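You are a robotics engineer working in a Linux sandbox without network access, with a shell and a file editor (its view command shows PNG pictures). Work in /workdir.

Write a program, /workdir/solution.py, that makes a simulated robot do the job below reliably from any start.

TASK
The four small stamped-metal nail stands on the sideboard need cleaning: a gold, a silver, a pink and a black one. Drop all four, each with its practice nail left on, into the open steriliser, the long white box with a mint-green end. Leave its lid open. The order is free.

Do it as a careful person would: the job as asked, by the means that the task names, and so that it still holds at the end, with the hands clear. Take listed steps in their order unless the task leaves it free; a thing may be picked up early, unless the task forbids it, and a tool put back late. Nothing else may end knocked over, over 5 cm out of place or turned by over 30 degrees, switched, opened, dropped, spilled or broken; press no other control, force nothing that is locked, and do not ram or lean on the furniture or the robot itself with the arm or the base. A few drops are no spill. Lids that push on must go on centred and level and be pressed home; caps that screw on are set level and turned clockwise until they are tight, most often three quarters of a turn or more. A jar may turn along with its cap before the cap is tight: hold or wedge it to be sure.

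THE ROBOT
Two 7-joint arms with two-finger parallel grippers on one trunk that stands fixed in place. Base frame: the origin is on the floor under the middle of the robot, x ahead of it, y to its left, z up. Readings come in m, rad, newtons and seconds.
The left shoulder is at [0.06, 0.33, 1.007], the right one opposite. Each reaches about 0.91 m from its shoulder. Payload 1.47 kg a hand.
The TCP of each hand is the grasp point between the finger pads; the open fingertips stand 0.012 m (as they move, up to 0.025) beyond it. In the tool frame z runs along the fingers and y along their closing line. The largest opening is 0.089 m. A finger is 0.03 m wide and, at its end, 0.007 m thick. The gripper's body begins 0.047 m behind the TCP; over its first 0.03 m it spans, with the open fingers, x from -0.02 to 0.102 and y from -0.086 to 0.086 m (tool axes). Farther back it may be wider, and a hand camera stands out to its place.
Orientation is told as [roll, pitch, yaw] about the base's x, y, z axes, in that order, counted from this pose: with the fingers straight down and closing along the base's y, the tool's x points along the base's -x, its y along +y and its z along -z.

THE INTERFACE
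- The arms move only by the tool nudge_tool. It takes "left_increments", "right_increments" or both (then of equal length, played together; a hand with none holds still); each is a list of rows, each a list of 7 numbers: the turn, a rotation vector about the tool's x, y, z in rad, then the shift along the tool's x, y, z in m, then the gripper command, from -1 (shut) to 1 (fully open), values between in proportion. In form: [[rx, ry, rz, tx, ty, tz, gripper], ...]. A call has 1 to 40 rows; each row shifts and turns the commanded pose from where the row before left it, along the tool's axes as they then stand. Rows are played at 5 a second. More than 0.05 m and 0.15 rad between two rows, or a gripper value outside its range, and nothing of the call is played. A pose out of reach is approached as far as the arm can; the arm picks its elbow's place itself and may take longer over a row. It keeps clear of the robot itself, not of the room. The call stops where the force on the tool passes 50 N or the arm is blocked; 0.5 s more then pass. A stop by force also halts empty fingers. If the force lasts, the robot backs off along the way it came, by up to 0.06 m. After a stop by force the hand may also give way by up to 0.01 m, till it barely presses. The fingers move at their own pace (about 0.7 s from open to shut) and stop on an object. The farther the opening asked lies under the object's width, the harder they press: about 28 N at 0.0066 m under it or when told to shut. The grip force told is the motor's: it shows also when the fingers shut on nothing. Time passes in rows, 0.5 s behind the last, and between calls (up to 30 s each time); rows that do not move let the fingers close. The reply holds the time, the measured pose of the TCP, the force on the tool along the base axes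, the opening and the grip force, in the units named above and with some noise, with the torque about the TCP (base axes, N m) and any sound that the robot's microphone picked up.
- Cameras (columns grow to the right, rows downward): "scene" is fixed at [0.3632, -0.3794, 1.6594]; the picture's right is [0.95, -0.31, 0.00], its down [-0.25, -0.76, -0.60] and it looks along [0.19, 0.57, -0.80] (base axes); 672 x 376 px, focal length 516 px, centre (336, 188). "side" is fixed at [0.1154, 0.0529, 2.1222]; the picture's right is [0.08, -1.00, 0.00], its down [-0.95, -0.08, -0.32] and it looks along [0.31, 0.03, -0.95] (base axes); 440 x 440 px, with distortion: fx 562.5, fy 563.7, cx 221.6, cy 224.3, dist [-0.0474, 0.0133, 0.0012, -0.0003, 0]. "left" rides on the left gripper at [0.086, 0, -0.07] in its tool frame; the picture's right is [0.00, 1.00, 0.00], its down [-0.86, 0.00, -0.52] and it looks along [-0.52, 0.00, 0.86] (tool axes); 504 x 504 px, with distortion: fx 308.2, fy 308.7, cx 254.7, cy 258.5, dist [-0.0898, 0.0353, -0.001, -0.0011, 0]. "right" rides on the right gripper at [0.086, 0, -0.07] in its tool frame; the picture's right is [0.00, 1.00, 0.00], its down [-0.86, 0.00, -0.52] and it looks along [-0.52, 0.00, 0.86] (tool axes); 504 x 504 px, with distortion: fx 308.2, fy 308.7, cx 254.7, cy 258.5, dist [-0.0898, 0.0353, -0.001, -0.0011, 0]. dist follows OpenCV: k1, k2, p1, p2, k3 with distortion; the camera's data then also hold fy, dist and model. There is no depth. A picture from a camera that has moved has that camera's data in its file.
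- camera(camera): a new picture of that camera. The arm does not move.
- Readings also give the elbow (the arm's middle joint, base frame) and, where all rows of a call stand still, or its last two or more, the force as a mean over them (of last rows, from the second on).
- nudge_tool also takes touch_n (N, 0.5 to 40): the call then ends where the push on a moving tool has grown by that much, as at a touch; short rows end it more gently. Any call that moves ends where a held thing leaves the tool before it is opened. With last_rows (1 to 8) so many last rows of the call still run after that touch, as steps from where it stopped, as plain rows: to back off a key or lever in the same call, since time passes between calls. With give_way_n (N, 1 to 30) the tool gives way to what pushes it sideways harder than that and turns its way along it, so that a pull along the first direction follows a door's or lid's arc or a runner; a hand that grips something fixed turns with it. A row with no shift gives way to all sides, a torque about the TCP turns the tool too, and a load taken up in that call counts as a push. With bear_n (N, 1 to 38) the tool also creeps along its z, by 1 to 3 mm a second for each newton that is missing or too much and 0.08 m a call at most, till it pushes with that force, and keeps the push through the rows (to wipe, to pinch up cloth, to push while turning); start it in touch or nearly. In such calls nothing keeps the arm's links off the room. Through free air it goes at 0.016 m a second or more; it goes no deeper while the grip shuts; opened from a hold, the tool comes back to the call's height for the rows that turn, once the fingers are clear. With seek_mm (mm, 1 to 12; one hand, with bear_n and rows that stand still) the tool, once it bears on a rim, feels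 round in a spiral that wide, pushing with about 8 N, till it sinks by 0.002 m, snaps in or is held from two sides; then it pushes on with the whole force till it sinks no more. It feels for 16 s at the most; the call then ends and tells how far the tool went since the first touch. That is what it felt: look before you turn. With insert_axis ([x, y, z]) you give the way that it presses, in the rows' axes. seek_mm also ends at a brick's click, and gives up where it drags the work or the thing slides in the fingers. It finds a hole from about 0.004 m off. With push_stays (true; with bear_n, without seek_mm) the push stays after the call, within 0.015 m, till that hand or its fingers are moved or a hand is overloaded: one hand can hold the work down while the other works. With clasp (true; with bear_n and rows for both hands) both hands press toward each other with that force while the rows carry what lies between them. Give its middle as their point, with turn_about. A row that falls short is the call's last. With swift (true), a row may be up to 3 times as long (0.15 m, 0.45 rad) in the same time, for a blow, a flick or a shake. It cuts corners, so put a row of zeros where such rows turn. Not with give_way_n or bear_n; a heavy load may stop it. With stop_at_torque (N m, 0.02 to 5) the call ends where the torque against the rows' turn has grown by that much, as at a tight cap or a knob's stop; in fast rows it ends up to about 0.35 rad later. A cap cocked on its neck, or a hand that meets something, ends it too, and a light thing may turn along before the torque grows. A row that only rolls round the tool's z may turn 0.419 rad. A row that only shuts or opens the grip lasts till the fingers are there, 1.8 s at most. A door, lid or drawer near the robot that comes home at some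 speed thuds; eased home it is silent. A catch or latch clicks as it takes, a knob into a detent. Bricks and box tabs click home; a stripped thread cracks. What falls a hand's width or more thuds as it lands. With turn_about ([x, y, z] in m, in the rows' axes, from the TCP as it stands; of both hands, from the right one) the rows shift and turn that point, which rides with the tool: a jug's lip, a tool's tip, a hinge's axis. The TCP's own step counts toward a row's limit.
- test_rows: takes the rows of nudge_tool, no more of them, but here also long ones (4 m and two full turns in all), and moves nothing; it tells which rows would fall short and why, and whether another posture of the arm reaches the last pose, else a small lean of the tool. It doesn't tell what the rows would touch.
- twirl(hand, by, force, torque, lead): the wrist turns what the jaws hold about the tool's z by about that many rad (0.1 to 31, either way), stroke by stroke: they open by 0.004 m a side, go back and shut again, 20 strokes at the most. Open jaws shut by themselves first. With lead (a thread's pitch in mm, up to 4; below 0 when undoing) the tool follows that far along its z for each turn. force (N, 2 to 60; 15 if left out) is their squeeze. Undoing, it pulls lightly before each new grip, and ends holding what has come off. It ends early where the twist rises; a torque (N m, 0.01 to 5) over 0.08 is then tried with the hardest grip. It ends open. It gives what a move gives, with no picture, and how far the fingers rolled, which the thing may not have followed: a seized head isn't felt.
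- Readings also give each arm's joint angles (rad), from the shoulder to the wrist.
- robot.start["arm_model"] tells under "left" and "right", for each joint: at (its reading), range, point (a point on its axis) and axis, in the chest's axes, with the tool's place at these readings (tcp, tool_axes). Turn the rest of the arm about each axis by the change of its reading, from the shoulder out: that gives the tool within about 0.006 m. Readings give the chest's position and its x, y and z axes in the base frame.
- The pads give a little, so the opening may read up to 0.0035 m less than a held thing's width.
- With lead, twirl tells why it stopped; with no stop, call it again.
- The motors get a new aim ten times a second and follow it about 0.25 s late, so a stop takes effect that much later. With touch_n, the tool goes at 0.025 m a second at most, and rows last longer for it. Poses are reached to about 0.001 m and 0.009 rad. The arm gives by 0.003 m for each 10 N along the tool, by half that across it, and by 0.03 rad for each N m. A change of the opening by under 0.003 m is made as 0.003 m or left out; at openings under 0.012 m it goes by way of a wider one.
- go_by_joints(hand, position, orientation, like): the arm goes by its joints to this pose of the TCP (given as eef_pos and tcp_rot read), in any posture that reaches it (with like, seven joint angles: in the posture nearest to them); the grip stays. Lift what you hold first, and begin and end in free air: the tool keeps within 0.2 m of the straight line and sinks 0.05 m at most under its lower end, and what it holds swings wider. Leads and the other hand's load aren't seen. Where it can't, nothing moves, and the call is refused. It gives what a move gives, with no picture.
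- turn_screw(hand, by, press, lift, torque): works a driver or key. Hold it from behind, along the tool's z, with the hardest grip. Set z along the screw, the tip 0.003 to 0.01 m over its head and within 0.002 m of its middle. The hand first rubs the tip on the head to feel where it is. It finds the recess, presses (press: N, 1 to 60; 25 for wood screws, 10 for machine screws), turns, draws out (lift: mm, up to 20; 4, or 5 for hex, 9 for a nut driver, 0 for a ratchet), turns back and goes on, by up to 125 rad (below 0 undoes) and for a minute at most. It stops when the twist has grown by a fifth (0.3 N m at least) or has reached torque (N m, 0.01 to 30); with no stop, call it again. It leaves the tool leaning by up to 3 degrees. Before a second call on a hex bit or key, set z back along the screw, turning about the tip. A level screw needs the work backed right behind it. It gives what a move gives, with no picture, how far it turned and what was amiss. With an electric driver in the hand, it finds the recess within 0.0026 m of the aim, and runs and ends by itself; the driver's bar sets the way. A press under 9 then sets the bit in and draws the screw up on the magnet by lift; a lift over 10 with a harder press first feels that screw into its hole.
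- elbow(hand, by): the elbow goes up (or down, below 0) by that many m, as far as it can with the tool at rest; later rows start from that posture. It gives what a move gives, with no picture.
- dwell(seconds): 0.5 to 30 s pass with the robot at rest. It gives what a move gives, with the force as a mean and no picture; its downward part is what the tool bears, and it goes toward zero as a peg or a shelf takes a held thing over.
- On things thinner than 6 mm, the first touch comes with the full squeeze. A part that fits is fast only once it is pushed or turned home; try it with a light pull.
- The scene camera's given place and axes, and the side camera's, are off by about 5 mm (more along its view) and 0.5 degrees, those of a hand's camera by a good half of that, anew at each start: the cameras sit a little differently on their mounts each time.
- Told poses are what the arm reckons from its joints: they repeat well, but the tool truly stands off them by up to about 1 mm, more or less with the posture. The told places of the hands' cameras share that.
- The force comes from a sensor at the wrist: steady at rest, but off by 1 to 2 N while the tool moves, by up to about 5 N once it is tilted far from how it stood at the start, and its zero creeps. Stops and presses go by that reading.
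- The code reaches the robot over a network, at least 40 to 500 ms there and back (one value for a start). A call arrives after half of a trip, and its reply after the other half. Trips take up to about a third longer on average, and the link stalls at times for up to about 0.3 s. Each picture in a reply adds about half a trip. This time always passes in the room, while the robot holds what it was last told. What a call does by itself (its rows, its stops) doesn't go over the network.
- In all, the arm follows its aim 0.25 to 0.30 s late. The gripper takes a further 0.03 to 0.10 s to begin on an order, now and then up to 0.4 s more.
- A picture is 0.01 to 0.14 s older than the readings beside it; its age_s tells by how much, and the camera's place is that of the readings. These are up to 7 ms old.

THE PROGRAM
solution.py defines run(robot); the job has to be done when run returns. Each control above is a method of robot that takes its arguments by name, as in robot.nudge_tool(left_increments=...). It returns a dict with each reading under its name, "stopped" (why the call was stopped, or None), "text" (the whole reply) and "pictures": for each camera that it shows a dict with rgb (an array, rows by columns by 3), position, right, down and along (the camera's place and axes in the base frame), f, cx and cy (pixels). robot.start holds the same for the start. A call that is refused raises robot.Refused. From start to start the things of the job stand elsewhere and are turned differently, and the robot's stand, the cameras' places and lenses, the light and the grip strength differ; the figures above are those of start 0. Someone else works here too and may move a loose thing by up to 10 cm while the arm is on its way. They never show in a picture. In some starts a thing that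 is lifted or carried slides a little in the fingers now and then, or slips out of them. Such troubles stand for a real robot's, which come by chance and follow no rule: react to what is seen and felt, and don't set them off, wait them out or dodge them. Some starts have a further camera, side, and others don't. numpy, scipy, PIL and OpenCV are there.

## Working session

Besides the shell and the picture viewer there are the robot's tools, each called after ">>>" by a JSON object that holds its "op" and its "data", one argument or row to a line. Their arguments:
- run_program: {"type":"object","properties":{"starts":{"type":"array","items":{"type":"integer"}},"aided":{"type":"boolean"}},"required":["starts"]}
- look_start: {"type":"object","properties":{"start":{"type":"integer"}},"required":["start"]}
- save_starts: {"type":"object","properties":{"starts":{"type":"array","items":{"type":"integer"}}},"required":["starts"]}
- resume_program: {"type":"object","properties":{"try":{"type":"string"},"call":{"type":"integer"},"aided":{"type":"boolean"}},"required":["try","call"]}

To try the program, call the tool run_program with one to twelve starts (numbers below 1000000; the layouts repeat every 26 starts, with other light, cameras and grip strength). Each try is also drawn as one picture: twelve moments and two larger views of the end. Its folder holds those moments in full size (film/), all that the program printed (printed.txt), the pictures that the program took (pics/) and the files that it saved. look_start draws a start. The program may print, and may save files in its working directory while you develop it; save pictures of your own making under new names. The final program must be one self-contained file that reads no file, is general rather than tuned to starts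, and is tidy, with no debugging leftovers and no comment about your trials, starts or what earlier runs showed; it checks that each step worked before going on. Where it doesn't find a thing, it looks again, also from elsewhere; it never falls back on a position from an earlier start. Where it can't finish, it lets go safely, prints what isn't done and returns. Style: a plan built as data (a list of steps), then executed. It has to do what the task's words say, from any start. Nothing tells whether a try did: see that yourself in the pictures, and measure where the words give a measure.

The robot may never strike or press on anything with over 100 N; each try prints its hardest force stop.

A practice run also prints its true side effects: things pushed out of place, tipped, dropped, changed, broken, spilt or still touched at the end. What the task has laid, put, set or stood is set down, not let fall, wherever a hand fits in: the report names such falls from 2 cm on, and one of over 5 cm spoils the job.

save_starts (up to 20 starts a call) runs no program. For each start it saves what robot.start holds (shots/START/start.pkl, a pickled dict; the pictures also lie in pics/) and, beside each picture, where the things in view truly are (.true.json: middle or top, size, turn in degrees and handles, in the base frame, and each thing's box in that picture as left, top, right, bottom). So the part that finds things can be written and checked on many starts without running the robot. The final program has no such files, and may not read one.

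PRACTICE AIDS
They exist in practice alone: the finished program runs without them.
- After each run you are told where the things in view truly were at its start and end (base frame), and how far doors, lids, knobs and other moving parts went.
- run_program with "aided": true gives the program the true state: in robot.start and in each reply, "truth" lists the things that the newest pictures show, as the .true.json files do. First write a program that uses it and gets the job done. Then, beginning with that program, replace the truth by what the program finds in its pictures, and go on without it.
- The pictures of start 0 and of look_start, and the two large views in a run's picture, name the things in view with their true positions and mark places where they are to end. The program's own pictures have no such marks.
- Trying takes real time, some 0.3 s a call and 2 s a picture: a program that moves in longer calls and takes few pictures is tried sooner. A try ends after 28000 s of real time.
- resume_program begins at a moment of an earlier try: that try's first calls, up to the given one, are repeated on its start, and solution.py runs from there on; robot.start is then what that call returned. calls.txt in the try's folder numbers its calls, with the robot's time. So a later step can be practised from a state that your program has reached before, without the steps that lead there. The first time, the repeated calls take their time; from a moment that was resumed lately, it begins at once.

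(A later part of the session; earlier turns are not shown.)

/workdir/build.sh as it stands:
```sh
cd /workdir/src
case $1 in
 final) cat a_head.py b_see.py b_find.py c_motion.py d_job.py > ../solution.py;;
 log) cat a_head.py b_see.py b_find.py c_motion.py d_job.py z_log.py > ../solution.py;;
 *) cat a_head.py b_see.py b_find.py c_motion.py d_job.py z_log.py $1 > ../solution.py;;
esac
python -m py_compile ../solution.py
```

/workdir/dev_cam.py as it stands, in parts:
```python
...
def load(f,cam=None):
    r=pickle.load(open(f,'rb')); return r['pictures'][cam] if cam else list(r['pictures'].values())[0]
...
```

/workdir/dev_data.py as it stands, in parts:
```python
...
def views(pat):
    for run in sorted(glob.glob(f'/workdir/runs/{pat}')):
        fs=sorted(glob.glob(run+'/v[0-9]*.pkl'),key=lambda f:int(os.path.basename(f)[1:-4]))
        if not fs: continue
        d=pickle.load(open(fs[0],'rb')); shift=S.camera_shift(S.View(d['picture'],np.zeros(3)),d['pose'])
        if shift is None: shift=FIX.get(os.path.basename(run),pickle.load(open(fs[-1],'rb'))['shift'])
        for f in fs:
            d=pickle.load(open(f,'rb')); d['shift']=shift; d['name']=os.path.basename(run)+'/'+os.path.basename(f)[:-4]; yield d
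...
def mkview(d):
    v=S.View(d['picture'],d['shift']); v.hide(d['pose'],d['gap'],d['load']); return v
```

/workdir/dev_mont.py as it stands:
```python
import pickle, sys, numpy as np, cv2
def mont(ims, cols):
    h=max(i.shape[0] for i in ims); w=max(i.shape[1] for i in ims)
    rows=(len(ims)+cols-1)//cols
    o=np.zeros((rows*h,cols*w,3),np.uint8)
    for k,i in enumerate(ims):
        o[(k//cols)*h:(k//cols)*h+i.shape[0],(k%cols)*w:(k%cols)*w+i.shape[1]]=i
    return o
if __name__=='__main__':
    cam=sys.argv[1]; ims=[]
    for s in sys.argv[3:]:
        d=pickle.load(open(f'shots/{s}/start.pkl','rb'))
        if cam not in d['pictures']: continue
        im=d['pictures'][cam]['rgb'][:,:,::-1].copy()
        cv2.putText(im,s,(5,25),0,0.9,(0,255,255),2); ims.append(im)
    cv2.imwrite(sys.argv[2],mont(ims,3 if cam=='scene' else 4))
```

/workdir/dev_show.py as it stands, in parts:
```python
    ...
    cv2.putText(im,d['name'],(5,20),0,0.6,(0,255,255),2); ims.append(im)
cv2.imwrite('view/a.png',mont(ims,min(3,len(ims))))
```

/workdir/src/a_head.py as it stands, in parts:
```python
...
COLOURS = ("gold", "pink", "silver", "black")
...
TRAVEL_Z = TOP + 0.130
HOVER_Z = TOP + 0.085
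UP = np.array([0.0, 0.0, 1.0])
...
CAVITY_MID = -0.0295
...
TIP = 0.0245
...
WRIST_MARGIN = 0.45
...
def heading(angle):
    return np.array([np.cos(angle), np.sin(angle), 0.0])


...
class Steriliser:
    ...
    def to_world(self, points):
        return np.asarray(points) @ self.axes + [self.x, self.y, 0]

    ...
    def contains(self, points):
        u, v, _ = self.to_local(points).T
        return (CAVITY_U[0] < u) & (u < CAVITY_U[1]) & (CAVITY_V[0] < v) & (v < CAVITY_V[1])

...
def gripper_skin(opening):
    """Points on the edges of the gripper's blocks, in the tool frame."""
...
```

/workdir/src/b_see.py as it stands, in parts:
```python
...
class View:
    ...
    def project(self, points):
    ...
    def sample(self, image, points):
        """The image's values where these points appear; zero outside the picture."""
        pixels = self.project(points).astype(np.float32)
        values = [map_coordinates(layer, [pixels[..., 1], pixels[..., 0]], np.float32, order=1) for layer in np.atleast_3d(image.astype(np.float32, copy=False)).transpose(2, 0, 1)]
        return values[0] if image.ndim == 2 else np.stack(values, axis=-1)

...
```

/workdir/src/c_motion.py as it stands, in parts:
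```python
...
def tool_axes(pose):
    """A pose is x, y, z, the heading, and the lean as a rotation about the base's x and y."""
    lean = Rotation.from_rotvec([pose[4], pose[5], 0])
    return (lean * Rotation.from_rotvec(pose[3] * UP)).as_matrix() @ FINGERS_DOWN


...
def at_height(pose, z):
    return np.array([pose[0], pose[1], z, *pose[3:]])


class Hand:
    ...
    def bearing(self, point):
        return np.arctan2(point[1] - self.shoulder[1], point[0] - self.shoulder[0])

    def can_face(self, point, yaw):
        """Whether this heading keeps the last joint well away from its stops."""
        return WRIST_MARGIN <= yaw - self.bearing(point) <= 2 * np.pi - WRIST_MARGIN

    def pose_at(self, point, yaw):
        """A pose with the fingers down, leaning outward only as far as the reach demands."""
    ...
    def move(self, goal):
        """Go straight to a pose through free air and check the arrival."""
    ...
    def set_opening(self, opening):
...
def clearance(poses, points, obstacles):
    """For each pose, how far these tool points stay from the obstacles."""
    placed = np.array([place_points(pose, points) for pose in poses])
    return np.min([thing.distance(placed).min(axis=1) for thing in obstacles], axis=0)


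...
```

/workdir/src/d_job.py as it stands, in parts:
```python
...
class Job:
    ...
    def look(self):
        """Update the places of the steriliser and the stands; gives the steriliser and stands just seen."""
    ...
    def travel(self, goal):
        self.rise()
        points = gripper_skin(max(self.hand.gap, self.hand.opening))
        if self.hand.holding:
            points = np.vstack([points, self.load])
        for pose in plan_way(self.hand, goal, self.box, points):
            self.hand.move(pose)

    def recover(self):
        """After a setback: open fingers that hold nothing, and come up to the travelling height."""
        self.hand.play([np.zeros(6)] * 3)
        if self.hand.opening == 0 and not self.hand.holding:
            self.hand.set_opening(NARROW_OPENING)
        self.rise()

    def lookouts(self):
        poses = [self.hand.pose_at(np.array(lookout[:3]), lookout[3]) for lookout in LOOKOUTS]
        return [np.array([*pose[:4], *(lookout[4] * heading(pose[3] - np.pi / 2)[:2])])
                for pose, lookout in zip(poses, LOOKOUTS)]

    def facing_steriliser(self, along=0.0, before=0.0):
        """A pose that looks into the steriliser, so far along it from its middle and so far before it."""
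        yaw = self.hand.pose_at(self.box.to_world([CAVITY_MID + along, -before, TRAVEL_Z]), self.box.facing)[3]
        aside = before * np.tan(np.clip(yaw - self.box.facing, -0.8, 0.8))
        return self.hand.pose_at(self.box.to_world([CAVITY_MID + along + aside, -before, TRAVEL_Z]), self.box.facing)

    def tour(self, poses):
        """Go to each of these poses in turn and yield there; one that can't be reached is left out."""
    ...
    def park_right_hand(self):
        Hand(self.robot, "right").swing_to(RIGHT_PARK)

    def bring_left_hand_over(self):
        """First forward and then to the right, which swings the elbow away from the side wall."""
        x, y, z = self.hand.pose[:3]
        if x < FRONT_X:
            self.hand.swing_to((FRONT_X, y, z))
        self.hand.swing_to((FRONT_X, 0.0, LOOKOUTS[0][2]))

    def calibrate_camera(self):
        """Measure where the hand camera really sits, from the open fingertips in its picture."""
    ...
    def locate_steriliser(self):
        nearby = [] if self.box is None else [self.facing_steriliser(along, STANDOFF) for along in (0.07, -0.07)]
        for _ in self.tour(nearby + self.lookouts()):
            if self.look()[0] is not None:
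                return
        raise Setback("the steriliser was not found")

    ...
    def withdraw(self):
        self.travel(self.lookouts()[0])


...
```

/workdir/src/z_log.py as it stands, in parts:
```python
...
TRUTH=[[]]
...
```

View /workdir/runs/010_start6/film.png

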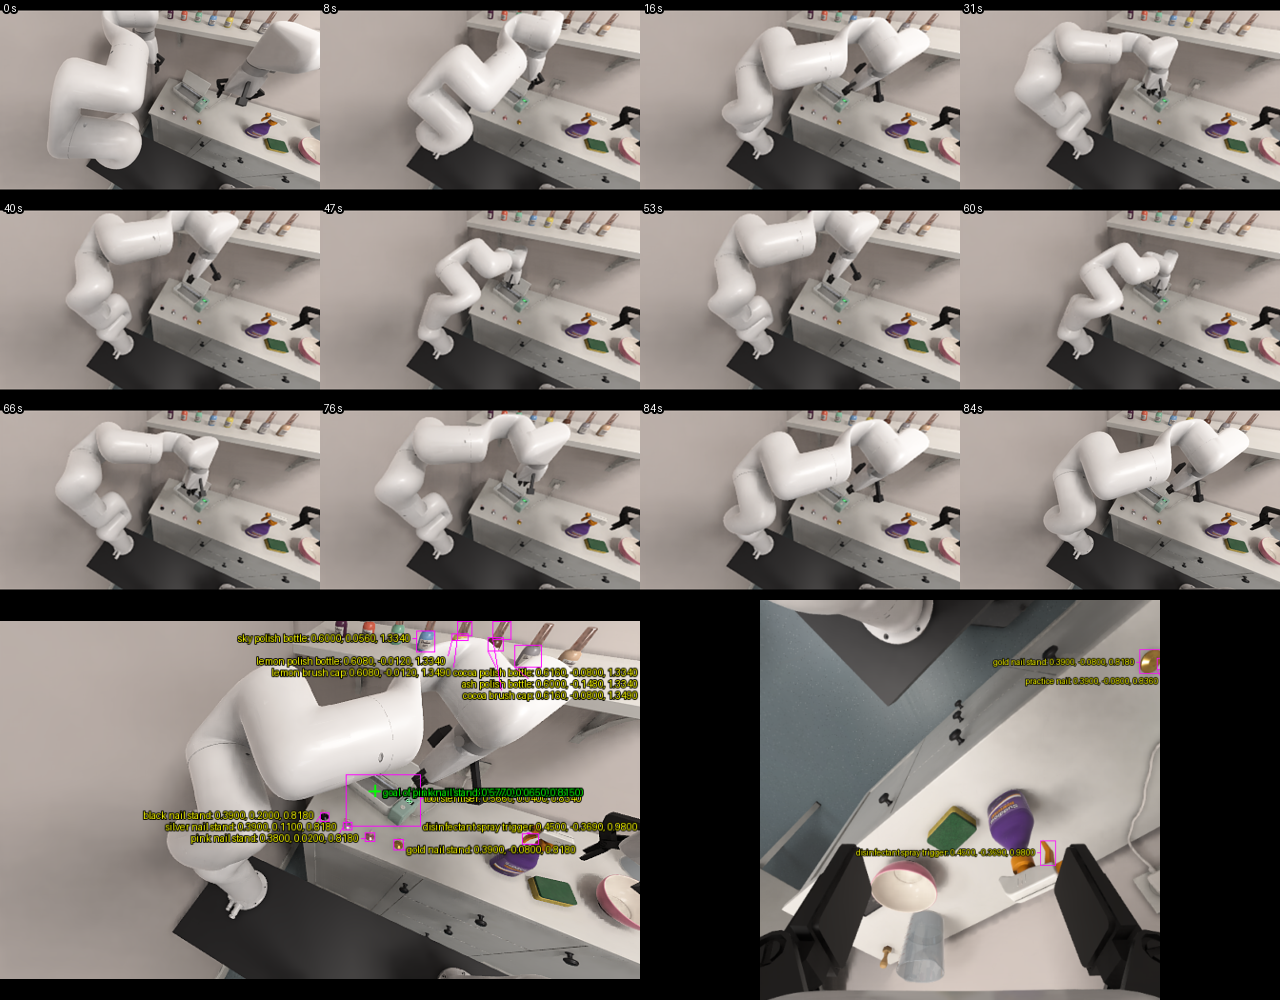

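```bash
cd /workdir && cat > src/y_p7.py <<'E'

def _run(robot):
    job=Job(robot); h=job.hand; rng=np.random.default_rng(int(robot.start['left_eef_pos'][0]*1e4))
    job.park_right_hand(); job.bring_left_hand_over(); job.calibrate_camera(); job.locate_steriliser()
    inbox=rng.choice(4); yaw=1.57
    lean=lambda a,yaw=yaw: a*heading(yaw-np.pi/2)[:2]
    for k,c in enumerate(COLOURS):
        try:
            st=job.stands[c]; h.opening=0.04
            p=np.array([0,0,0,yaw,*lean(-0.35)]); p[:3]=st.foot+0.019*UP-TIP*tool_axes(p)[:,2]
            job.travel(np.array([*p[:2],TRAVEL_Z,yaw,0,0])); h.move(at_height(p,0.9)); h.move(p); h.set_opening(0); h.move(at_height(p,0.93))
            if k==inbox:
                q=job.box.to_world([CAVITY_MID+rng.uniform(-0.03,0.03),-0.035,0.94])
                h.move(np.array([p[0],0.08,0.95,0.9,0,0])); y2=0.5
                h.move(np.array([p[0]+0.03,q[1]-0.05,0.95,y2,*lean(1.1,y2)])); h.move(np.array([*q[:2],0.925,y2,*lean(1.1,y2)]))
                h.set_opening(0.04); h.move(np.array([p[0]+0.03,q[1]-0.05,0.95,y2,*lean(1.1,y2)])); h.move(np.array([p[0],0.08,0.94,0.9,0,0]))
            else:
                x=p[0]+0.02
                h.move(np.array([x,p[1]-0.015,0.93,yaw,*lean(1.25)])); h.move(np.array([x,p[1]-0.015,0.88,yaw,*lean(1.25)]))
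                h.set_opening(0.04); h.move(np.array([x,p[1]-0.015,0.93,yaw,*lean(1.25)])); h.move(np.array([x,p[1],0.93,yaw,0,0]))
        except Setback as e: print(c,e); job.recover()
    h.set_opening(0.03); T={}
    def note():
        job.look()
        for t in TRUTH[0]:
            if t['name'].endswith('stand'): T[t['name']]=t
    for _ in job.tour(job.lookouts()): note()
    for _ in job.tour([job.facing_steriliser(a,b) for a,b in ((0,0),(0.06,0),(-0.06,0),(0,0.09))]): note()
    for n,t in list(T.items()):
        print(n,t['centre'],t['yaw'],t['tilt'],t['foot_top_z'])
        if t['centre'][2]>0.8 and t['tilt']>20 and not job.box.contains(np.array(t['centre'])):
            for yaw,z in ((0.4,TRAVEL_Z),(1.6,TRAVEL_Z),(1.6,HOVER_Z),(2.6,TRAVEL_Z),(2.6,HOVER_Z)):
                try:
                    p=h.pose_at(np.array([*t['centre'][:2],z]),yaw)
                    if clearance([p],gripper_skin(0.03),[job.box])[0]<0.01: continue
                    h.move(p) if z==HOVER_Z else job.travel(p); note()
                except Setback as e: print(e); job.recover()
    job.withdraw()
E
sh build.sh y_p7.py
```

```text
(no output)
```

>>> {"op": "run_program", "data": {
  "starts": [10],
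  "aided": true
}}

```text
start 10: the program ran to its end; ended at 163 s after 78 calls; force stops 0; side effects: none; picture: runs/011_start10/film.png
truly, at the start (base frame, m): gold nail stand middle [0.44, 0.02, 0.818], turned -90.0 degrees; tool steriliser middle [0.672, 0.169, 0.834], turned -91.0 degrees; silver nail stand middle [0.44, 0.21, 0.818], turned -90.0 degrees; black nail stand middle [0.44, 0.3, 0.818], turned -90.0 degrees; pink nail stand middle [0.43, 0.12, 0.818], turned 0.0 degrees; practice nail middle [0.44, 0.02, 0.836], turned -90.0 degrees; ash polish bottle middle [0.65, -0.048, 1.334], turned -86.0 degrees; disinfectant spray trigger middle [0.5, -0.269, 0.98], turned to -0.0 degrees (shut 0.0, open 20.0); cocoa polish bottle middle [0.666, 0.02, 1.334], turned -95.0 degrees; practice nail middle [0.43, 0.12, 0.836], turned 0.0 degrees; lemon polish bottle middle [0.658, 0.088, 1.334], turned -104.0 degrees; sand polish bottle middle [0.658, -0.116, 1.334], turned -77.0 degrees; steriliser start button middle [0.647, 0.059, 0.868], slid to -0.0 (shut 0.0, open 0.002); ash brush cap middle [0.65, -0.048, 1.349], turned -86.0 degrees; cocoa brush cap middle [0.666, 0.02, 1.349], turned -95.0 degrees; sky polish bottle middle [0.65, 0.156, 1.334], turned -77.0 degrees
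truly, at the end (base frame, m): gold nail stand middle [0.459, 0.065, 0.818], turned -91.0 degrees; tool steriliser middle [0.672, 0.169, 0.834], turned -91.0 degrees; silver nail stand middle [0.458, 0.254, 0.818], turned -90.0 degrees; black nail stand middle [0.44, 0.3, 0.818], turned -90.0 degrees; pink nail stand middle [0.448, 0.117, 0.811], turned 3.0 degrees; disinfectant spray trigger middle [0.5, -0.269, 0.98], turned to -0.0 degrees (shut 0.0, open 20.0); practice nail middle [0.459, 0.065, 0.836], turned -91.0 degrees; ash polish bottle middle [0.65, -0.048, 1.334], turned -86.0 degrees; sand polish bottle middle [0.658, -0.116, 1.334], turned -77.0 degrees; cocoa polish bottle middle [0.666, 0.02, 1.334], turned -95.0 degrees; ash brush cap middle [0.65, -0.048, 1.349], turned -86.0 degrees; practice nail middle [0.449, 0.1, 0.805], turned 3.0 degrees; lemon polish bottle middle [0.658, 0.088, 1.334], turned -104.0 degrees; sand brush cap middle [0.658, -0.116, 1.349], turned -77.0 degrees; disinfectant spray middle [0.5, -0.3, 0.912], turned -90.0 degrees; cocoa brush cap middle [0.666, 0.02, 1.349], turned -95.0 degrees
truly, parts that move: disinfectant spray trigger turns from 0 (shut) to 20 (open) degrees: -0 at the start, -0 to -0 on the way, -0 at the end; steriliser start button slides from 0 (shut) to 2 (open) mm: -0 at the start, -0 to -0 on the way, -0 at the end; top sideboard drawer slides from 0 (shut) to 308 (open) mm: 0 at the start, 0 to 0 on the way, 0 at the end; steriliser lid turns from 0 (shut) to 105 (open) degrees: 105 at the start, 105 to 105 on the way, 105 at the end; left sideboard door turns from 0 (shut) to 108 (open) degrees: 0 at the start, 0 to 0 on the way, 0 at the end
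black the left arm was stopped: stopped in row 6 (left hand): the arm was blocked (forearm on something outside); the commanded pose is now the measured one
gold nail stand [0.459, 0.065, 0.818] -91.0 0 [0.8, 0.836]
silver nail stand [0.458, 0.254, 0.818] -90.0 0 [0.8, 0.836]
black nail stand [0.44, 0.3, 0.818] -90.0 0 [0.8, 0.836]
pink nail stand [0.448, 0.117, 0.811] 3.0 107 [0.79, 0.831]
max elbow y 0.4561 cpu 9.3
```

```bash
cd /workdir && export OMP_NUM_THREADS=1 && ls runs/011_start10 | tr '\n' ' ' && cat > dev_crop.py <<'E'
import sys
from dev_data import *
from dev_mont import mont
ims=[]
for pat in sys.argv[1:]:
  for d in views(pat):
    v=None
    for t in d['truth']:
        if t['name'].endswith('stand') and t['tilt']>20 and t['centre'][2]<0.84:
            v=v or mkview(d); p=v.project(np.array(t['centre'])); r=0.035*308/np.linalg.norm(v.eye-t['centre']); 
            M=np.array([[110/r,0,110-p[0]*110/r],[0,110/r,110-p[1]*110/r]]); im=cv2.warpAffine(d['picture']['rgb'][:,:,::-1].copy(),M,(220,220),flags=cv2.INTER_CUBIC)
            cv2.putText(im,d['name'][4:]+' '+t['name'][:2],(3,12),0,0.4,(0,0,255)); ims.append(im)
print(len(ims)); cv2.imwrite('view/a.png',mont(ims[:42],7))
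E
python dev_crop.py 011_start10; python - <<'E'
import pickle
d=pickle.load(open('/workdir/runs/011_start10/v14.pkl','rb'))
for t in d['truth']: print(t)
E
```

```text
calls.txt film film.png log.txt pics printed.txt solution.py v01.pkl v02.pkl v03.pkl v04.pkl v05.pkl v06.pkl v07.pkl v08.pkl v09.pkl v10.pkl v11.pkl v12.pkl v13.pkl v14.pkl v15.pkl v16.pkl 14
{'name': 'gold nail stand', 'centre': [0.459, 0.065, 0.818], 'size': [0.032, 0.032, 0.036], 'yaw': -91.0, 'tilt': 0, 'foot_top_z': [0.8, 0.836]}
{'name': 'tool steriliser', 'centre': [0.672, 0.169, 0.834], 'size': [0.275, 0.11, 0.068], 'yaw': -91.0, 'tilt': 0, 'foot_top_z': [0.8, 0.868]}
{'name': 'silver nail stand', 'centre': [0.458, 0.254, 0.818], 'size': [0.032, 0.032, 0.036], 'yaw': -90.0, 'tilt': 0, 'foot_top_z': [0.8, 0.836]}
{'name': 'black nail stand', 'centre': [0.44, 0.3, 0.818], 'size': [0.032, 0.032, 0.036], 'yaw': -90.0, 'tilt': 0, 'foot_top_z': [0.8, 0.836]}
{'name': 'pink nail stand', 'centre': [0.448, 0.117, 0.811], 'size': [0.032, 0.032, 0.036], 'yaw': 3.0, 'tilt': 107, 'foot_top_z': [0.79, 0.831]}
{'name': 'practice nail', 'centre': [0.459, 0.065, 0.836], 'size': [0.029, 0.012, 0.003], 'yaw': -91.0, 'tilt': 0, 'foot_top_z': [0.835, 0.837]}
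{'name': 'practice nail', 'centre': [0.449, 0.1, 0.805], 'size': [0.029, 0.012, 0.003], 'yaw': 3.0, 'tilt': 107, 'foot_top_z': [0.799, 0.811]}
{'name': 'practice nail', 'centre': [0.458, 0.254, 0.836], 'size': [0.029, 0.012, 0.003], 'yaw': -90.0, 'tilt': 0, 'foot_top_z': [0.835, 0.837]}
{'name': 'practice nail', 'centre': [0.44, 0.3, 0.836], 'size': [0.029, 0.012, 0.003], 'yaw': -90.0, 'tilt': 0, 'foot_top_z': [0.835, 0.837]}
{'name': 'steriliser start button', 'centre': [0.647, 0.059, 0.868], 'handles': [[0.647, 0.059, 0.87]], 'moves': 'slides', 'axis': [0.0, 0.0, -1.0], 'now': -0.0, 'shut_open': [0.0, 0.002]}
{'name': 'steriliser lid', 'centre': [0.745, 0.196, 0.915], 'handles': [[0.78, 0.195, 0.946]], 'moves': 'turns', 'axis': [0.02, 1.0, 0.0], 'pivot': [0.727, 0.196, 0.862], 'now': 105.0, 'shut_open': [0.0, 105.0]}
{'name': 'disinfectant spray trigger', 'centre': [0.5, -0.269, 0.98], 'handles': [[0.5, -0.263, 0.975]], 'moves': 'turns', 'axis': [-1.0, 0.0, 0.0], 'pivot': [0.5, -0.274, 1.003], 'now': -0.0, 'shut_open': [0.0, 20.0]}
{'name': 'disinfectant spray', 'centre': [0.5, -0.3, 0.912], 'size': [0.099, 0.052, 0.225], 'yaw': -90.0, 'tilt': 0, 'foot_top_z': [0.8, 1.025]}
{'name': 'tool steriliser cord', 'centre': [0.755, -0.091, 0.817], 'corners': [[0.776, -0.176, 0.826], [0.689, 0.03, 0.814], [0.689, 0.03, 0.814], [0.775, -0.177, 0.819]], 'top_z': 0.89}
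{'name': 'sponge', 'centre': [0.47, -0.43, 0.816], 'corners': [[0.507, -0.469, 0.803], [0.492, -0.381, 0.803], [0.433, -0.391, 0.803], [0.448, -0.479, 0.817]], 'top_z': 0.832}
{'name': 'tool steriliser plug', 'centre': [0.788, -0.15, 0.92], 'size': [0.036, 0.04, 0.043], 'yaw': -90.0, 'tilt': 90, 'foot_top_z': [0.9, 0.94]}
```

View /workdir/view/a.png

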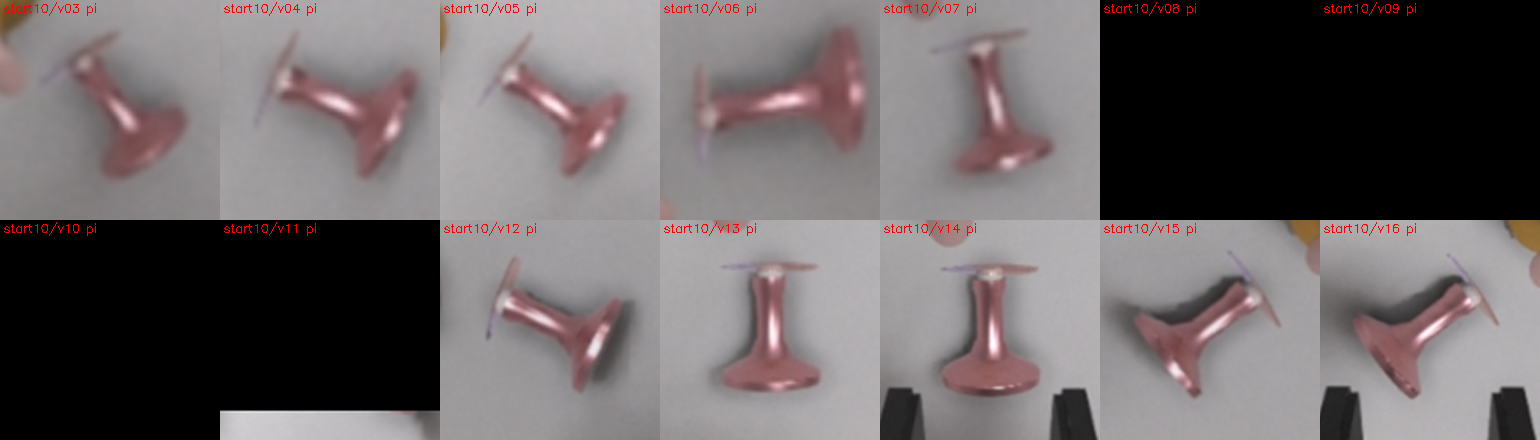

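```bash
cd /workdir && python - <<'E'
p='src/y_p7.py'; s=open(p).read()
s=s.replace("""p=np.array([0,0,0,yaw,*lean(-0.35)]);""","""g=1.57 if c=='pink' else 0.0
            if not h.can_face(st.foot,g): g=h.bearing(st.foot)+WRIST_MARGIN
            p=np.array([0,0,0,g,*lean(-0.35,g)]);""")
s=s.replace("job.travel(np.array([*p[:2],TRAVEL_Z,yaw,0,0]))","job.travel(np.array([*p[:2],TRAVEL_Z,g,0,0]))")
s=s.replace("for yaw,z in ((0.4,TRAVEL_Z),(1.6,TRAVEL_Z),(1.6,HOVER_Z),(2.6,TRAVEL_Z),(2.6,HOVER_Z)):","for yaw,z in ((0.4,TRAVEL_Z),(0.4,HOVER_Z),(2.6,TRAVEL_Z)):")
s=s.replace("inbox=rng.choice(4)","inbox=rng.choice(4); print('inbox',COLOURS[inbox])")
open(p,'w').write(s)
E
sh build.sh y_p7.py
```

```text
(no output)
```

>>> {"op": "run_program", "data": {
  "starts": [8,10,34,36],
  "aided": true
}}

```text
start 8: the program ran to its end; ended at 158 s after 73 calls; force stops 1, the hardest at 61 N; side effects: none; picture: runs/012_start8/film.png
truly, at the start (base frame, m): gold nail stand middle [0.49, 0.02, 0.818], turned -90.0 degrees; tool steriliser middle [0.698, 0.192, 0.834], turned -76.0 degrees; silver nail stand middle [0.49, 0.21, 0.818], turned -90.0 degrees; black nail stand middle [0.49, 0.3, 0.818], turned -90.0 degrees; pink nail stand middle [0.48, 0.12, 0.818], turned 0.0 degrees; disinfectant spray trigger middle [0.55, -0.269, 0.98], turned to -0.0 degrees (shut 0.0, open 20.0); practice nail middle [0.49, 0.3, 0.836], turned -90.0 degrees; ash polish bottle middle [0.7, -0.048, 1.334], turned -86.0 degrees; practice nail middle [0.49, 0.21, 0.836], turned -90.0 degrees; sand polish bottle middle [0.708, -0.116, 1.334], turned -77.0 degrees; practice nail middle [0.49, 0.02, 0.836], turned -90.0 degrees; ash brush cap middle [0.7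, -0.048, 1.349], turned -86.0 degrees; cocoa polish bottle middle [0.716, 0.02, 1.334], turned -95.0 degrees; sand brush cap middle [0.708, -0.116, 1.349], turned -77.0 degrees; practice nail middle [0.48, 0.12, 0.836], turned 0.0 degrees; lemon polish bottle middle [0.708, 0.088, 1.334], turned -104.0 degrees
truly, at the end (base frame, m): gold nail stand middle [0.717, 0.226, 0.83], turned 82.0 degrees; tool steriliser middle [0.698, 0.192, 0.834], turned -76.0 degrees; silver nail stand middle [0.512, 0.245, 0.818], turned -13.0 degrees; black nail stand middle [0.52, 0.36, 0.818], turned -85.0 degrees; pink nail stand middle [0.5, 0.139, 0.818], turned -2.0 degrees; disinfectant spray trigger middle [0.55, -0.269, 0.98], turned to -0.0 degrees (shut 0.0, open 20.0); practice nail middle [0.499, 0.139, 0.836], turned -2.0 degrees; ash polish bottle middle [0.7, -0.048, 1.334], turned -86.0 degrees; sand polish bottle middle [0.708, -0.116, 1.334], turned -77.0 degrees; disinfectant spray middle [0.55, -0.3, 0.912], turned -90.0 degrees; cocoa polish bottle middle [0.716, 0.02, 1.334], turned -95.0 degrees; ash brush cap middle [0.7, -0.048, 1.349], turned -86.0 degrees; lemon polish bottle middle [0.708, 0.088, 1.334], turned -104.0 degrees; sand brush cap middle [0.708, -0.116, 1.349], turned -77.0 degrees; cocoa brush cap middle [0.716, 0.02, 1.349], turned -95.0 degrees; steriliser start button middle [0.703, 0.08, 0.868], slid to -0.0 (shut 0.0, open 0.002)
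truly, parts that move: disinfectant spray trigger turns from 0 (shut) to 20 (open) degrees: -0 at the start, -0 to -0 on the way, -0 at the end; steriliser lid turns from 0 (shut) to 105 (open) degrees: 105 at the start, 105 to 105 on the way, 105 at the end; steriliser start button slides from 0 (shut) to 2 (open) mm: -0 at the start, -0 to -0 on the way, -0 at the end; top sideboard drawer slides from 0 (shut) to 308 (open) mm: 0 at the start, 0 to 0 on the way, 0 at the end; left sideboard door turns from 0 (shut) to 108 (open) degrees: 0 at the start, 0 to 0 on the way, 0 at the end
inbox gold
black the left arm was stopped: stopped in row 3 (left hand): the force on the tool passed its limit at 61 N (the readings are from after the stop); the commanded pose is now the measured one
gold nail stand [0.717, 0.226, 0.83] 82.0 0 [0.812, 0.848]
silver nail stand [0.512, 0.245, 0.818] -13.0 0 [0.8, 0.836]
black nail stand [0.52, 0.36, 0.818] -85.0 0 [0.8, 0.836]
pink nail stand [0.5, 0.139, 0.818] -2.0 0 [0.8, 0.836]
max elbow y 0.4548 cpu 9.7

start 10: the program ran to its end; ended at 166 s after 73 calls; force stops 0; side effects: none; picture: runs/012_start10/film.png
truly, at the start (base frame, m): gold nail stand middle [0.44, 0.02, 0.818], turned -90.0 degrees; tool steriliser middle [0.672, 0.169, 0.834], turned -91.0 degrees; silver nail stand middle [0.44, 0.21, 0.818], turned -90.0 degrees; black nail stand middle [0.44, 0.3, 0.818], turned -90.0 degrees; pink nail stand middle [0.43, 0.12, 0.818], turned 0.0 degrees; practice nail middle [0.44, 0.02, 0.836], turned -90.0 degrees; ash polish bottle middle [0.65, -0.048, 1.334], turned -86.0 degrees; disinfectant spray trigger middle [0.5, -0.269, 0.98], turned to -0.0 degrees (shut 0.0, open 20.0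); cocoa polish bottle middle [0.666, 0.02, 1.334], turned -95.0 degrees; practice nail middle [0.43, 0.12, 0.836], turned 0.0 degrees; lemon polish bottle middle [0.658, 0.088, 1.334], turned -104.0 degrees; sand polish bottle middle [0.658, -0.116, 1.334], turned -77.0 degrees; steriliser start button middle [0.647, 0.059, 0.868], slid to -0.0 (shut 0.0, open 0.002); ash brush cap middle [0.65, -0.048, 1.349], turned -86.0 degrees; cocoa brush cap middle [0.666, 0.02, 1.349], turned -95.0 degrees; sky polish bottle middle [0.65, 0.156, 1.334], turned -77.0 degrees
truly, at the end (base frame, m): gold nail stand middle [0.465, 0.049, 0.818], turned -2.0 degrees; tool steriliser middle [0.672, 0.169, 0.834], turned -91.0 degrees; silver nail stand middle [0.463, 0.247, 0.818], turned -13.0 degrees; black nail stand middle [0.697, 0.246, 0.823], turned 1.0 degrees; pink nail stand middle [0.448, 0.165, 0.818], turned -2.0 degrees; disinfectant spray trigger middle [0.507, -0.27, 0.98], turned to -0.0 degrees (shut 0.0, open 20.0); ash polish bottle middle [0.65, -0.048, 1.334], turned -86.0 degrees; sand polish bottle middle [0.658, -0.116, 1.334], turned -77.0 degrees; cocoa polish bottle middle [0.666, 0.02, 1.334], turned -95.0 degrees; ash brush cap middle [0.65, -0.048, 1.349], turned -86.0 degrees; lemon polish bottle middle [0.658, 0.088, 1.334], turned -104.0 degrees; practice nail middle [0.448, 0.165, 0.836], turned -2.0 degrees; sand brush cap middle [0.658, -0.116, 1.349], turned -77.0 degrees; disinfectant spray middle [0.504, -0.301, 0.912], turned -96.0 degrees; cocoa brush cap middle [0.666, 0.02, 1.349], turned -95.0 degrees; steriliser start button middle [0.647, 0.059, 0.868], slid to -0.0 (shut 0.0, open 0.002)
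truly, parts that move: disinfectant spray trigger turns from 0 (shut) to 20 (open) degrees: -0 at the start, -0 to -0 on the way, -0 at the end; steriliser start button slides from 0 (shut) to 2 (open) mm: -0 at the start, -0 to -0 on the way, -0 at the end; top sideboard drawer slides from 0 (shut) to 308 (open) mm: 0 at the start, 0 to 0 on the way, 0 at the end; steriliser lid turns from 0 (shut) to 105 (open) degrees: 105 at the start, 105 to 105 on the way, 105 at the end; left sideboard door turns from 0 (shut) to 108 (open) degrees: 0 at the start, 0 to 0 on the way, 0 at the end
inbox black
gold nail stand [0.465, 0.049, 0.818] -2.0 0 [0.8, 0.836]
silver nail stand [0.463, 0.247, 0.818] -13.0 0 [0.8, 0.836]
black nail stand [0.697, 0.246, 0.823] 1.0 107 [0.802, 0.843]
pink nail stand [0.448, 0.165, 0.818] -2.0 0 [0.8, 0.836]
max elbow y 0.3529 cpu 7.2

start 34: the program ran to its end; ended at 190 s after 81 calls; force stops 0; side effects: none; picture: runs/012_start34/film.png
truly, at the start (base frame, m): gold nail stand middle [0.49, 0.02, 0.818], turned -90.0 degrees; tool steriliser middle [0.698, 0.192, 0.834], turned -76.0 degrees; silver nail stand middle [0.49, 0.21, 0.818], turned -90.0 degrees; black nail stand middle [0.49, 0.3, 0.818], turned -90.0 degrees; pink nail stand middle [0.48, 0.12, 0.818], turned 0.0 degrees; practice nail middle [0.49, 0.02, 0.836], turned -90.0 degrees; practice nail middle [0.48, 0.12, 0.836], turned 0.0 degrees; practice nail middle [0.49, 0.21, 0.836], turned -90.0 degrees; steriliser start button middle [0.703, 0.08, 0.868], slid to -0.0 (shut 0.0, open 0.002); sand polish bottle middle [0.708, -0.116, 1.334], turned -77.0 degrees; practice nail middle [0.49, 0.3, 0.836], turned -90.0 degrees; disinfectant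 spray middle [0.55, -0.3, 0.912], turned -90.0 degrees; steriliser lid middle [0.762, 0.237, 0.915], turned to 105.0 degrees (shut 0.0, open 105.0); tool steriliser plug middle [0.838, -0.15, 0.92], turned -90.0 degrees
truly, at the end (base frame, m): gold nail stand middle [0.556, -0.008, 0.811], turned 70.0 degrees; tool steriliser middle [0.698, 0.192, 0.834], turned -76.0 degrees; silver nail stand middle [0.67, 0.261, 0.823], turned -175.0 degrees; black nail stand middle [0.513, 0.339, 0.818], turned -30.0 degrees; pink nail stand middle [0.5, 0.155, 0.818], turned -4.0 degrees; disinfectant spray trigger middle [0.55, -0.269, 0.98], turned to -0.0 degrees (shut 0.0, open 20.0); practice nail middle [0.572, -0.014, 0.805], turned 70.0 degrees; practice nail middle [0.5, 0.155, 0.836], turned -4.0 degrees; sand polish bottle middle [0.708, -0.116, 1.334], turned -77.0 degrees; disinfectant spray middle [0.55, -0.3, 0.912], turned -90.0 degrees; steriliser start button middle [0.703, 0.08, 0.868], slid to -0.0 (shut 0.0, open 0.002); sponge middle [0.52, -0.43, 0.816]
truly, parts that move: steriliser start button slides from 0 (shut) to 2 (open) mm: -0 at the start, -0 to -0 on the way, -0 at the end; steriliser lid turns from 0 (shut) to 105 (open) degrees: 105 at the start, 105 to 105 on the way, 105 at the end; top sideboard drawer slides from 0 (shut) to 308 (open) mm: 0 at the start, 0 to 0 on the way, 0 at the end; left sideboard door turns from 0 (shut) to 108 (open) degrees: 0 at the start, 0 to 0 on the way, 0 at the end; disinfectant spray trigger turns from 0 (shut) to 20 (open) degrees: -0 at the start, -0 to -0 on the way, -0 at the end
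inbox silver
gold the left hand does not reach [0.517 0.001 0.93 ]
gold nail stand [0.556, -0.008, 0.811] 70.0 107 [0.789, 0.832]
silver nail stand [0.67, 0.261, 0.823] -175.0 107 [0.802, 0.843]
black nail stand [0.513, 0.339, 0.818] -30.0 0 [0.8, 0.836]
pink nail stand [0.5, 0.155, 0.818] -4.0 0 [0.8, 0.836]
max elbow y 0.4267 cpu 9.4

start 36: the program crashed; ended at 168 s after 81 calls; force stops 0; side effects: none; picture: runs/012_start36/film.png
truly, at the start (base frame, m): gold nail stand middle [0.44, 0.02, 0.818], turned -90.0 degrees; tool steriliser middle [0.672, 0.169, 0.834], turned -91.0 degrees; silver nail stand middle [0.44, 0.21, 0.818], turned -90.0 degrees; black nail stand middle [0.44, 0.3, 0.818], turned -90.0 degrees; pink nail stand middle [0.43, 0.12, 0.818], turned 0.0 degrees; disinfectant spray trigger middle [0.5, -0.269, 0.98], turned to -0.0 degrees (shut 0.0, open 20.0); practice nail middle [0.44, 0.02, 0.836], turned -90.0 degrees; disinfectant spray middle [0.5, -0.3, 0.912], turned -90.0 degrees; steriliser start button middle [0.647, 0.059, 0.868], slid to -0.0 (shut 0.0, open 0.002); practice nail middle [0.43, 0.12, 0.836], turned 0.0 degrees; practice nail middle [0.44, 0.21, 0.836], turned -90.0 degrees; practice nail middle [0.44, 0.3, 0.836], turned -90.0 degrees; tool steriliser plug middle [0.788, -0.15, 0.92], turned -90.0 degrees; tool steriliser cord middle [0.755, -0.091, 0.817]; steriliser lid middle [0.745, 0.196, 0.915], turned to 105.0 degrees (shut 0.0, open 105.0)
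truly, at the end (base frame, m): gold nail stand middle [0.465, 0.149, 0.811], turned -3.0 degrees; tool steriliser middle [0.672, 0.169, 0.834], turned -91.0 degrees; silver nail stand middle [0.464, 0.241, 0.818], turned -12.0 degrees; black nail stand middle [0.682, 0.206, 0.823], turned 98.0 degrees; pink nail stand middle [0.402, 0.147, 0.818], turned -161.0 degrees; disinfectant spray trigger middle [0.501, -0.27, 0.98], turned to -0.0 degrees (shut 0.0, open 20.0); practice nail middle [0.402, 0.147, 0.836], turned -161.0 degrees; disinfectant spray middle [0.501, -0.301, 0.912], turned -91.0 degrees; steriliser start button middle [0.647, 0.059, 0.868], slid to -0.0 (shut 0.0, open 0.002); practice nail middle [0.466, 0.166, 0.805], turned -3.0 degrees; practice nail middle [0.464, 0.241, 0.836], turned -12.0 degrees; sponge middle [0.47, -0.43, 0.816]; tool steriliser plug middle [0.788, -0.15, 0.92], turned -90.0 degrees
truly, parts that move: disinfectant spray trigger turns from 0 (shut) to 20 (open) degrees: -0 at the start, -0 to -0 on the way, -0 at the end; steriliser start button slides from 0 (shut) to 2 (open) mm: -0 at the start, -0 to -0 on the way, -0 at the end; steriliser lid turns from 0 (shut) to 105 (open) degrees: 105 at the start, 105 to 105 on the way, 105 at the end; top sideboard drawer slides from 0 (shut) to 308 (open) mm: 0 at the start, 0 to 0 on the way, 0 at the end; left sideboard door turns from 0 (shut) to 108 (open) degrees: 0 at the start, 0 to 0 on the way, 0 at the end
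inbox black
gold the left arm was stopped: stopped in row 23 (left hand): the arm was blocked; the commanded pose is now the measured one
Looking elsewhere: the left hand does not reach [ 0.4  -0.05  1.12].
gold nail stand [0.465, 0.149, 0.811] -3.0 107 [0.79, 0.832]
the left arm was stopped: stopped in row 5 (left hand): the arm was blocked (forearm on something outside); the commanded pose is now the measured one
silver nail stand [0.464, 0.241, 0.818] -12.0 0 [0.8, 0.836]
black nail stand [0.682, 0.206, 0.823] 98.0 107 [0.802, 0.843]
pink nail stand [0.402, 0.147, 0.818] -161.0 0 [0.8, 0.836]
Traceback (most recent call last):
  File "solution.py", line 983, in run
    t=time.process_time(); _run(Proxy()); print('max elbow y',state['elb'],'cpu',round(time.process_time()-t,1))
                           ~~~~^^^^^^^^^
  File "solution.py", line 1023, in _run
    job.withdraw()
    ~~~~~~~~~~~~^^
  File "solution.py", line 931, in withdraw
    self.travel(self.lookouts()[0])
    ~~~~~~~~~~~^^^^^^^^^^^^^^^^^^^^
  File "solution.py", line 767, in travel
    self.hand.move(pose)
    ~~~~~~~~~~~~~~^^^^^^
  File "solution.py", line 603, in move
    raise Setback(f"the {self.side} hand does not reach {np.round(goal[:3], 3)}")
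<run_path>.Setback: the left hand does not reach [ 0.4  -0.05  1.12]
```

```bash
cd /workdir && export OMP_NUM_THREADS=1 && python - <<'E'
p='dev_crop.py'; s=open(p).read()
s=s.replace("r=0.035*308","\n            if v.sample(v.free,np.array([t['centre']]))[0]<0.5: continue\n            r=0.035*308").replace("ims[:42],7","ims[:49],7")
open(p,'w').write(s)
E
python dev_crop.py '012*'; grep -n -B3 -A3 "61 N" runs/012_start8/log.txt | cut -c1-170
```

```text
38
46-103.1 [0.4927, 0.2924, 0.9299] [0.003, 0.349, 0.353] F[0.0, 0.1, -0.6] gap 0.0112 24.9 j7 -2.485 elb [0.1729, 0.4341, 1.262]  []
47-108.1 [0.5129, 0.2773, 0.9301] [0.005, -1.248, 1.566] F[-0.5, -0.2, -0.6] gap 0.0112 24.6 j7 -0.545 elb [0.258, 0.2931, 1.2259]  []
48-109.9 [0.5157, 0.2772, 0.8958] [-0.007, -1.141, 1.562] F[-5.1, 8.3, 35.8] gap 0.0112 25.3 j7 -0.51 elb [0.2622, 0.305, 1.224]  []
49:111.0 [0.5174, 0.2711, 0.8914] [-0.03, -1.139, 1.583] F[0.2, -0.3, -1.0] gap 0.0112 25.0 j7 -0.494 elb [0.2651, 0.3009, 1.2219] stopped in row 3 (left hand): the force
50-112.2 [0.5177, 0.2724, 0.8947] [-0.047, -1.136, 1.602] F[-0.2, -0.3, -0.7] gap 0.0112 25.2 j7 -0.494 elb [0.2629, 0.3018, 1.2232]  []
51-113.8 [0.5176, 0.2727, 0.9299] [-0.047, -1.136, 1.602] F[-0.2, 0.0, -0.5] gap 0.0112 24.8 j7 -0.557 elb [0.2469, 0.3021, 1.237]  []
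52-115.4 [0.5177, 0.2727, 0.9298] [-0.047, -1.136, 1.602] F[-0.3, -0.2, -0.5] gap 0.0304 0.0 j7 -0.557 elb [0.2469, 0.3021, 1.237]  ['heard: thud']
```

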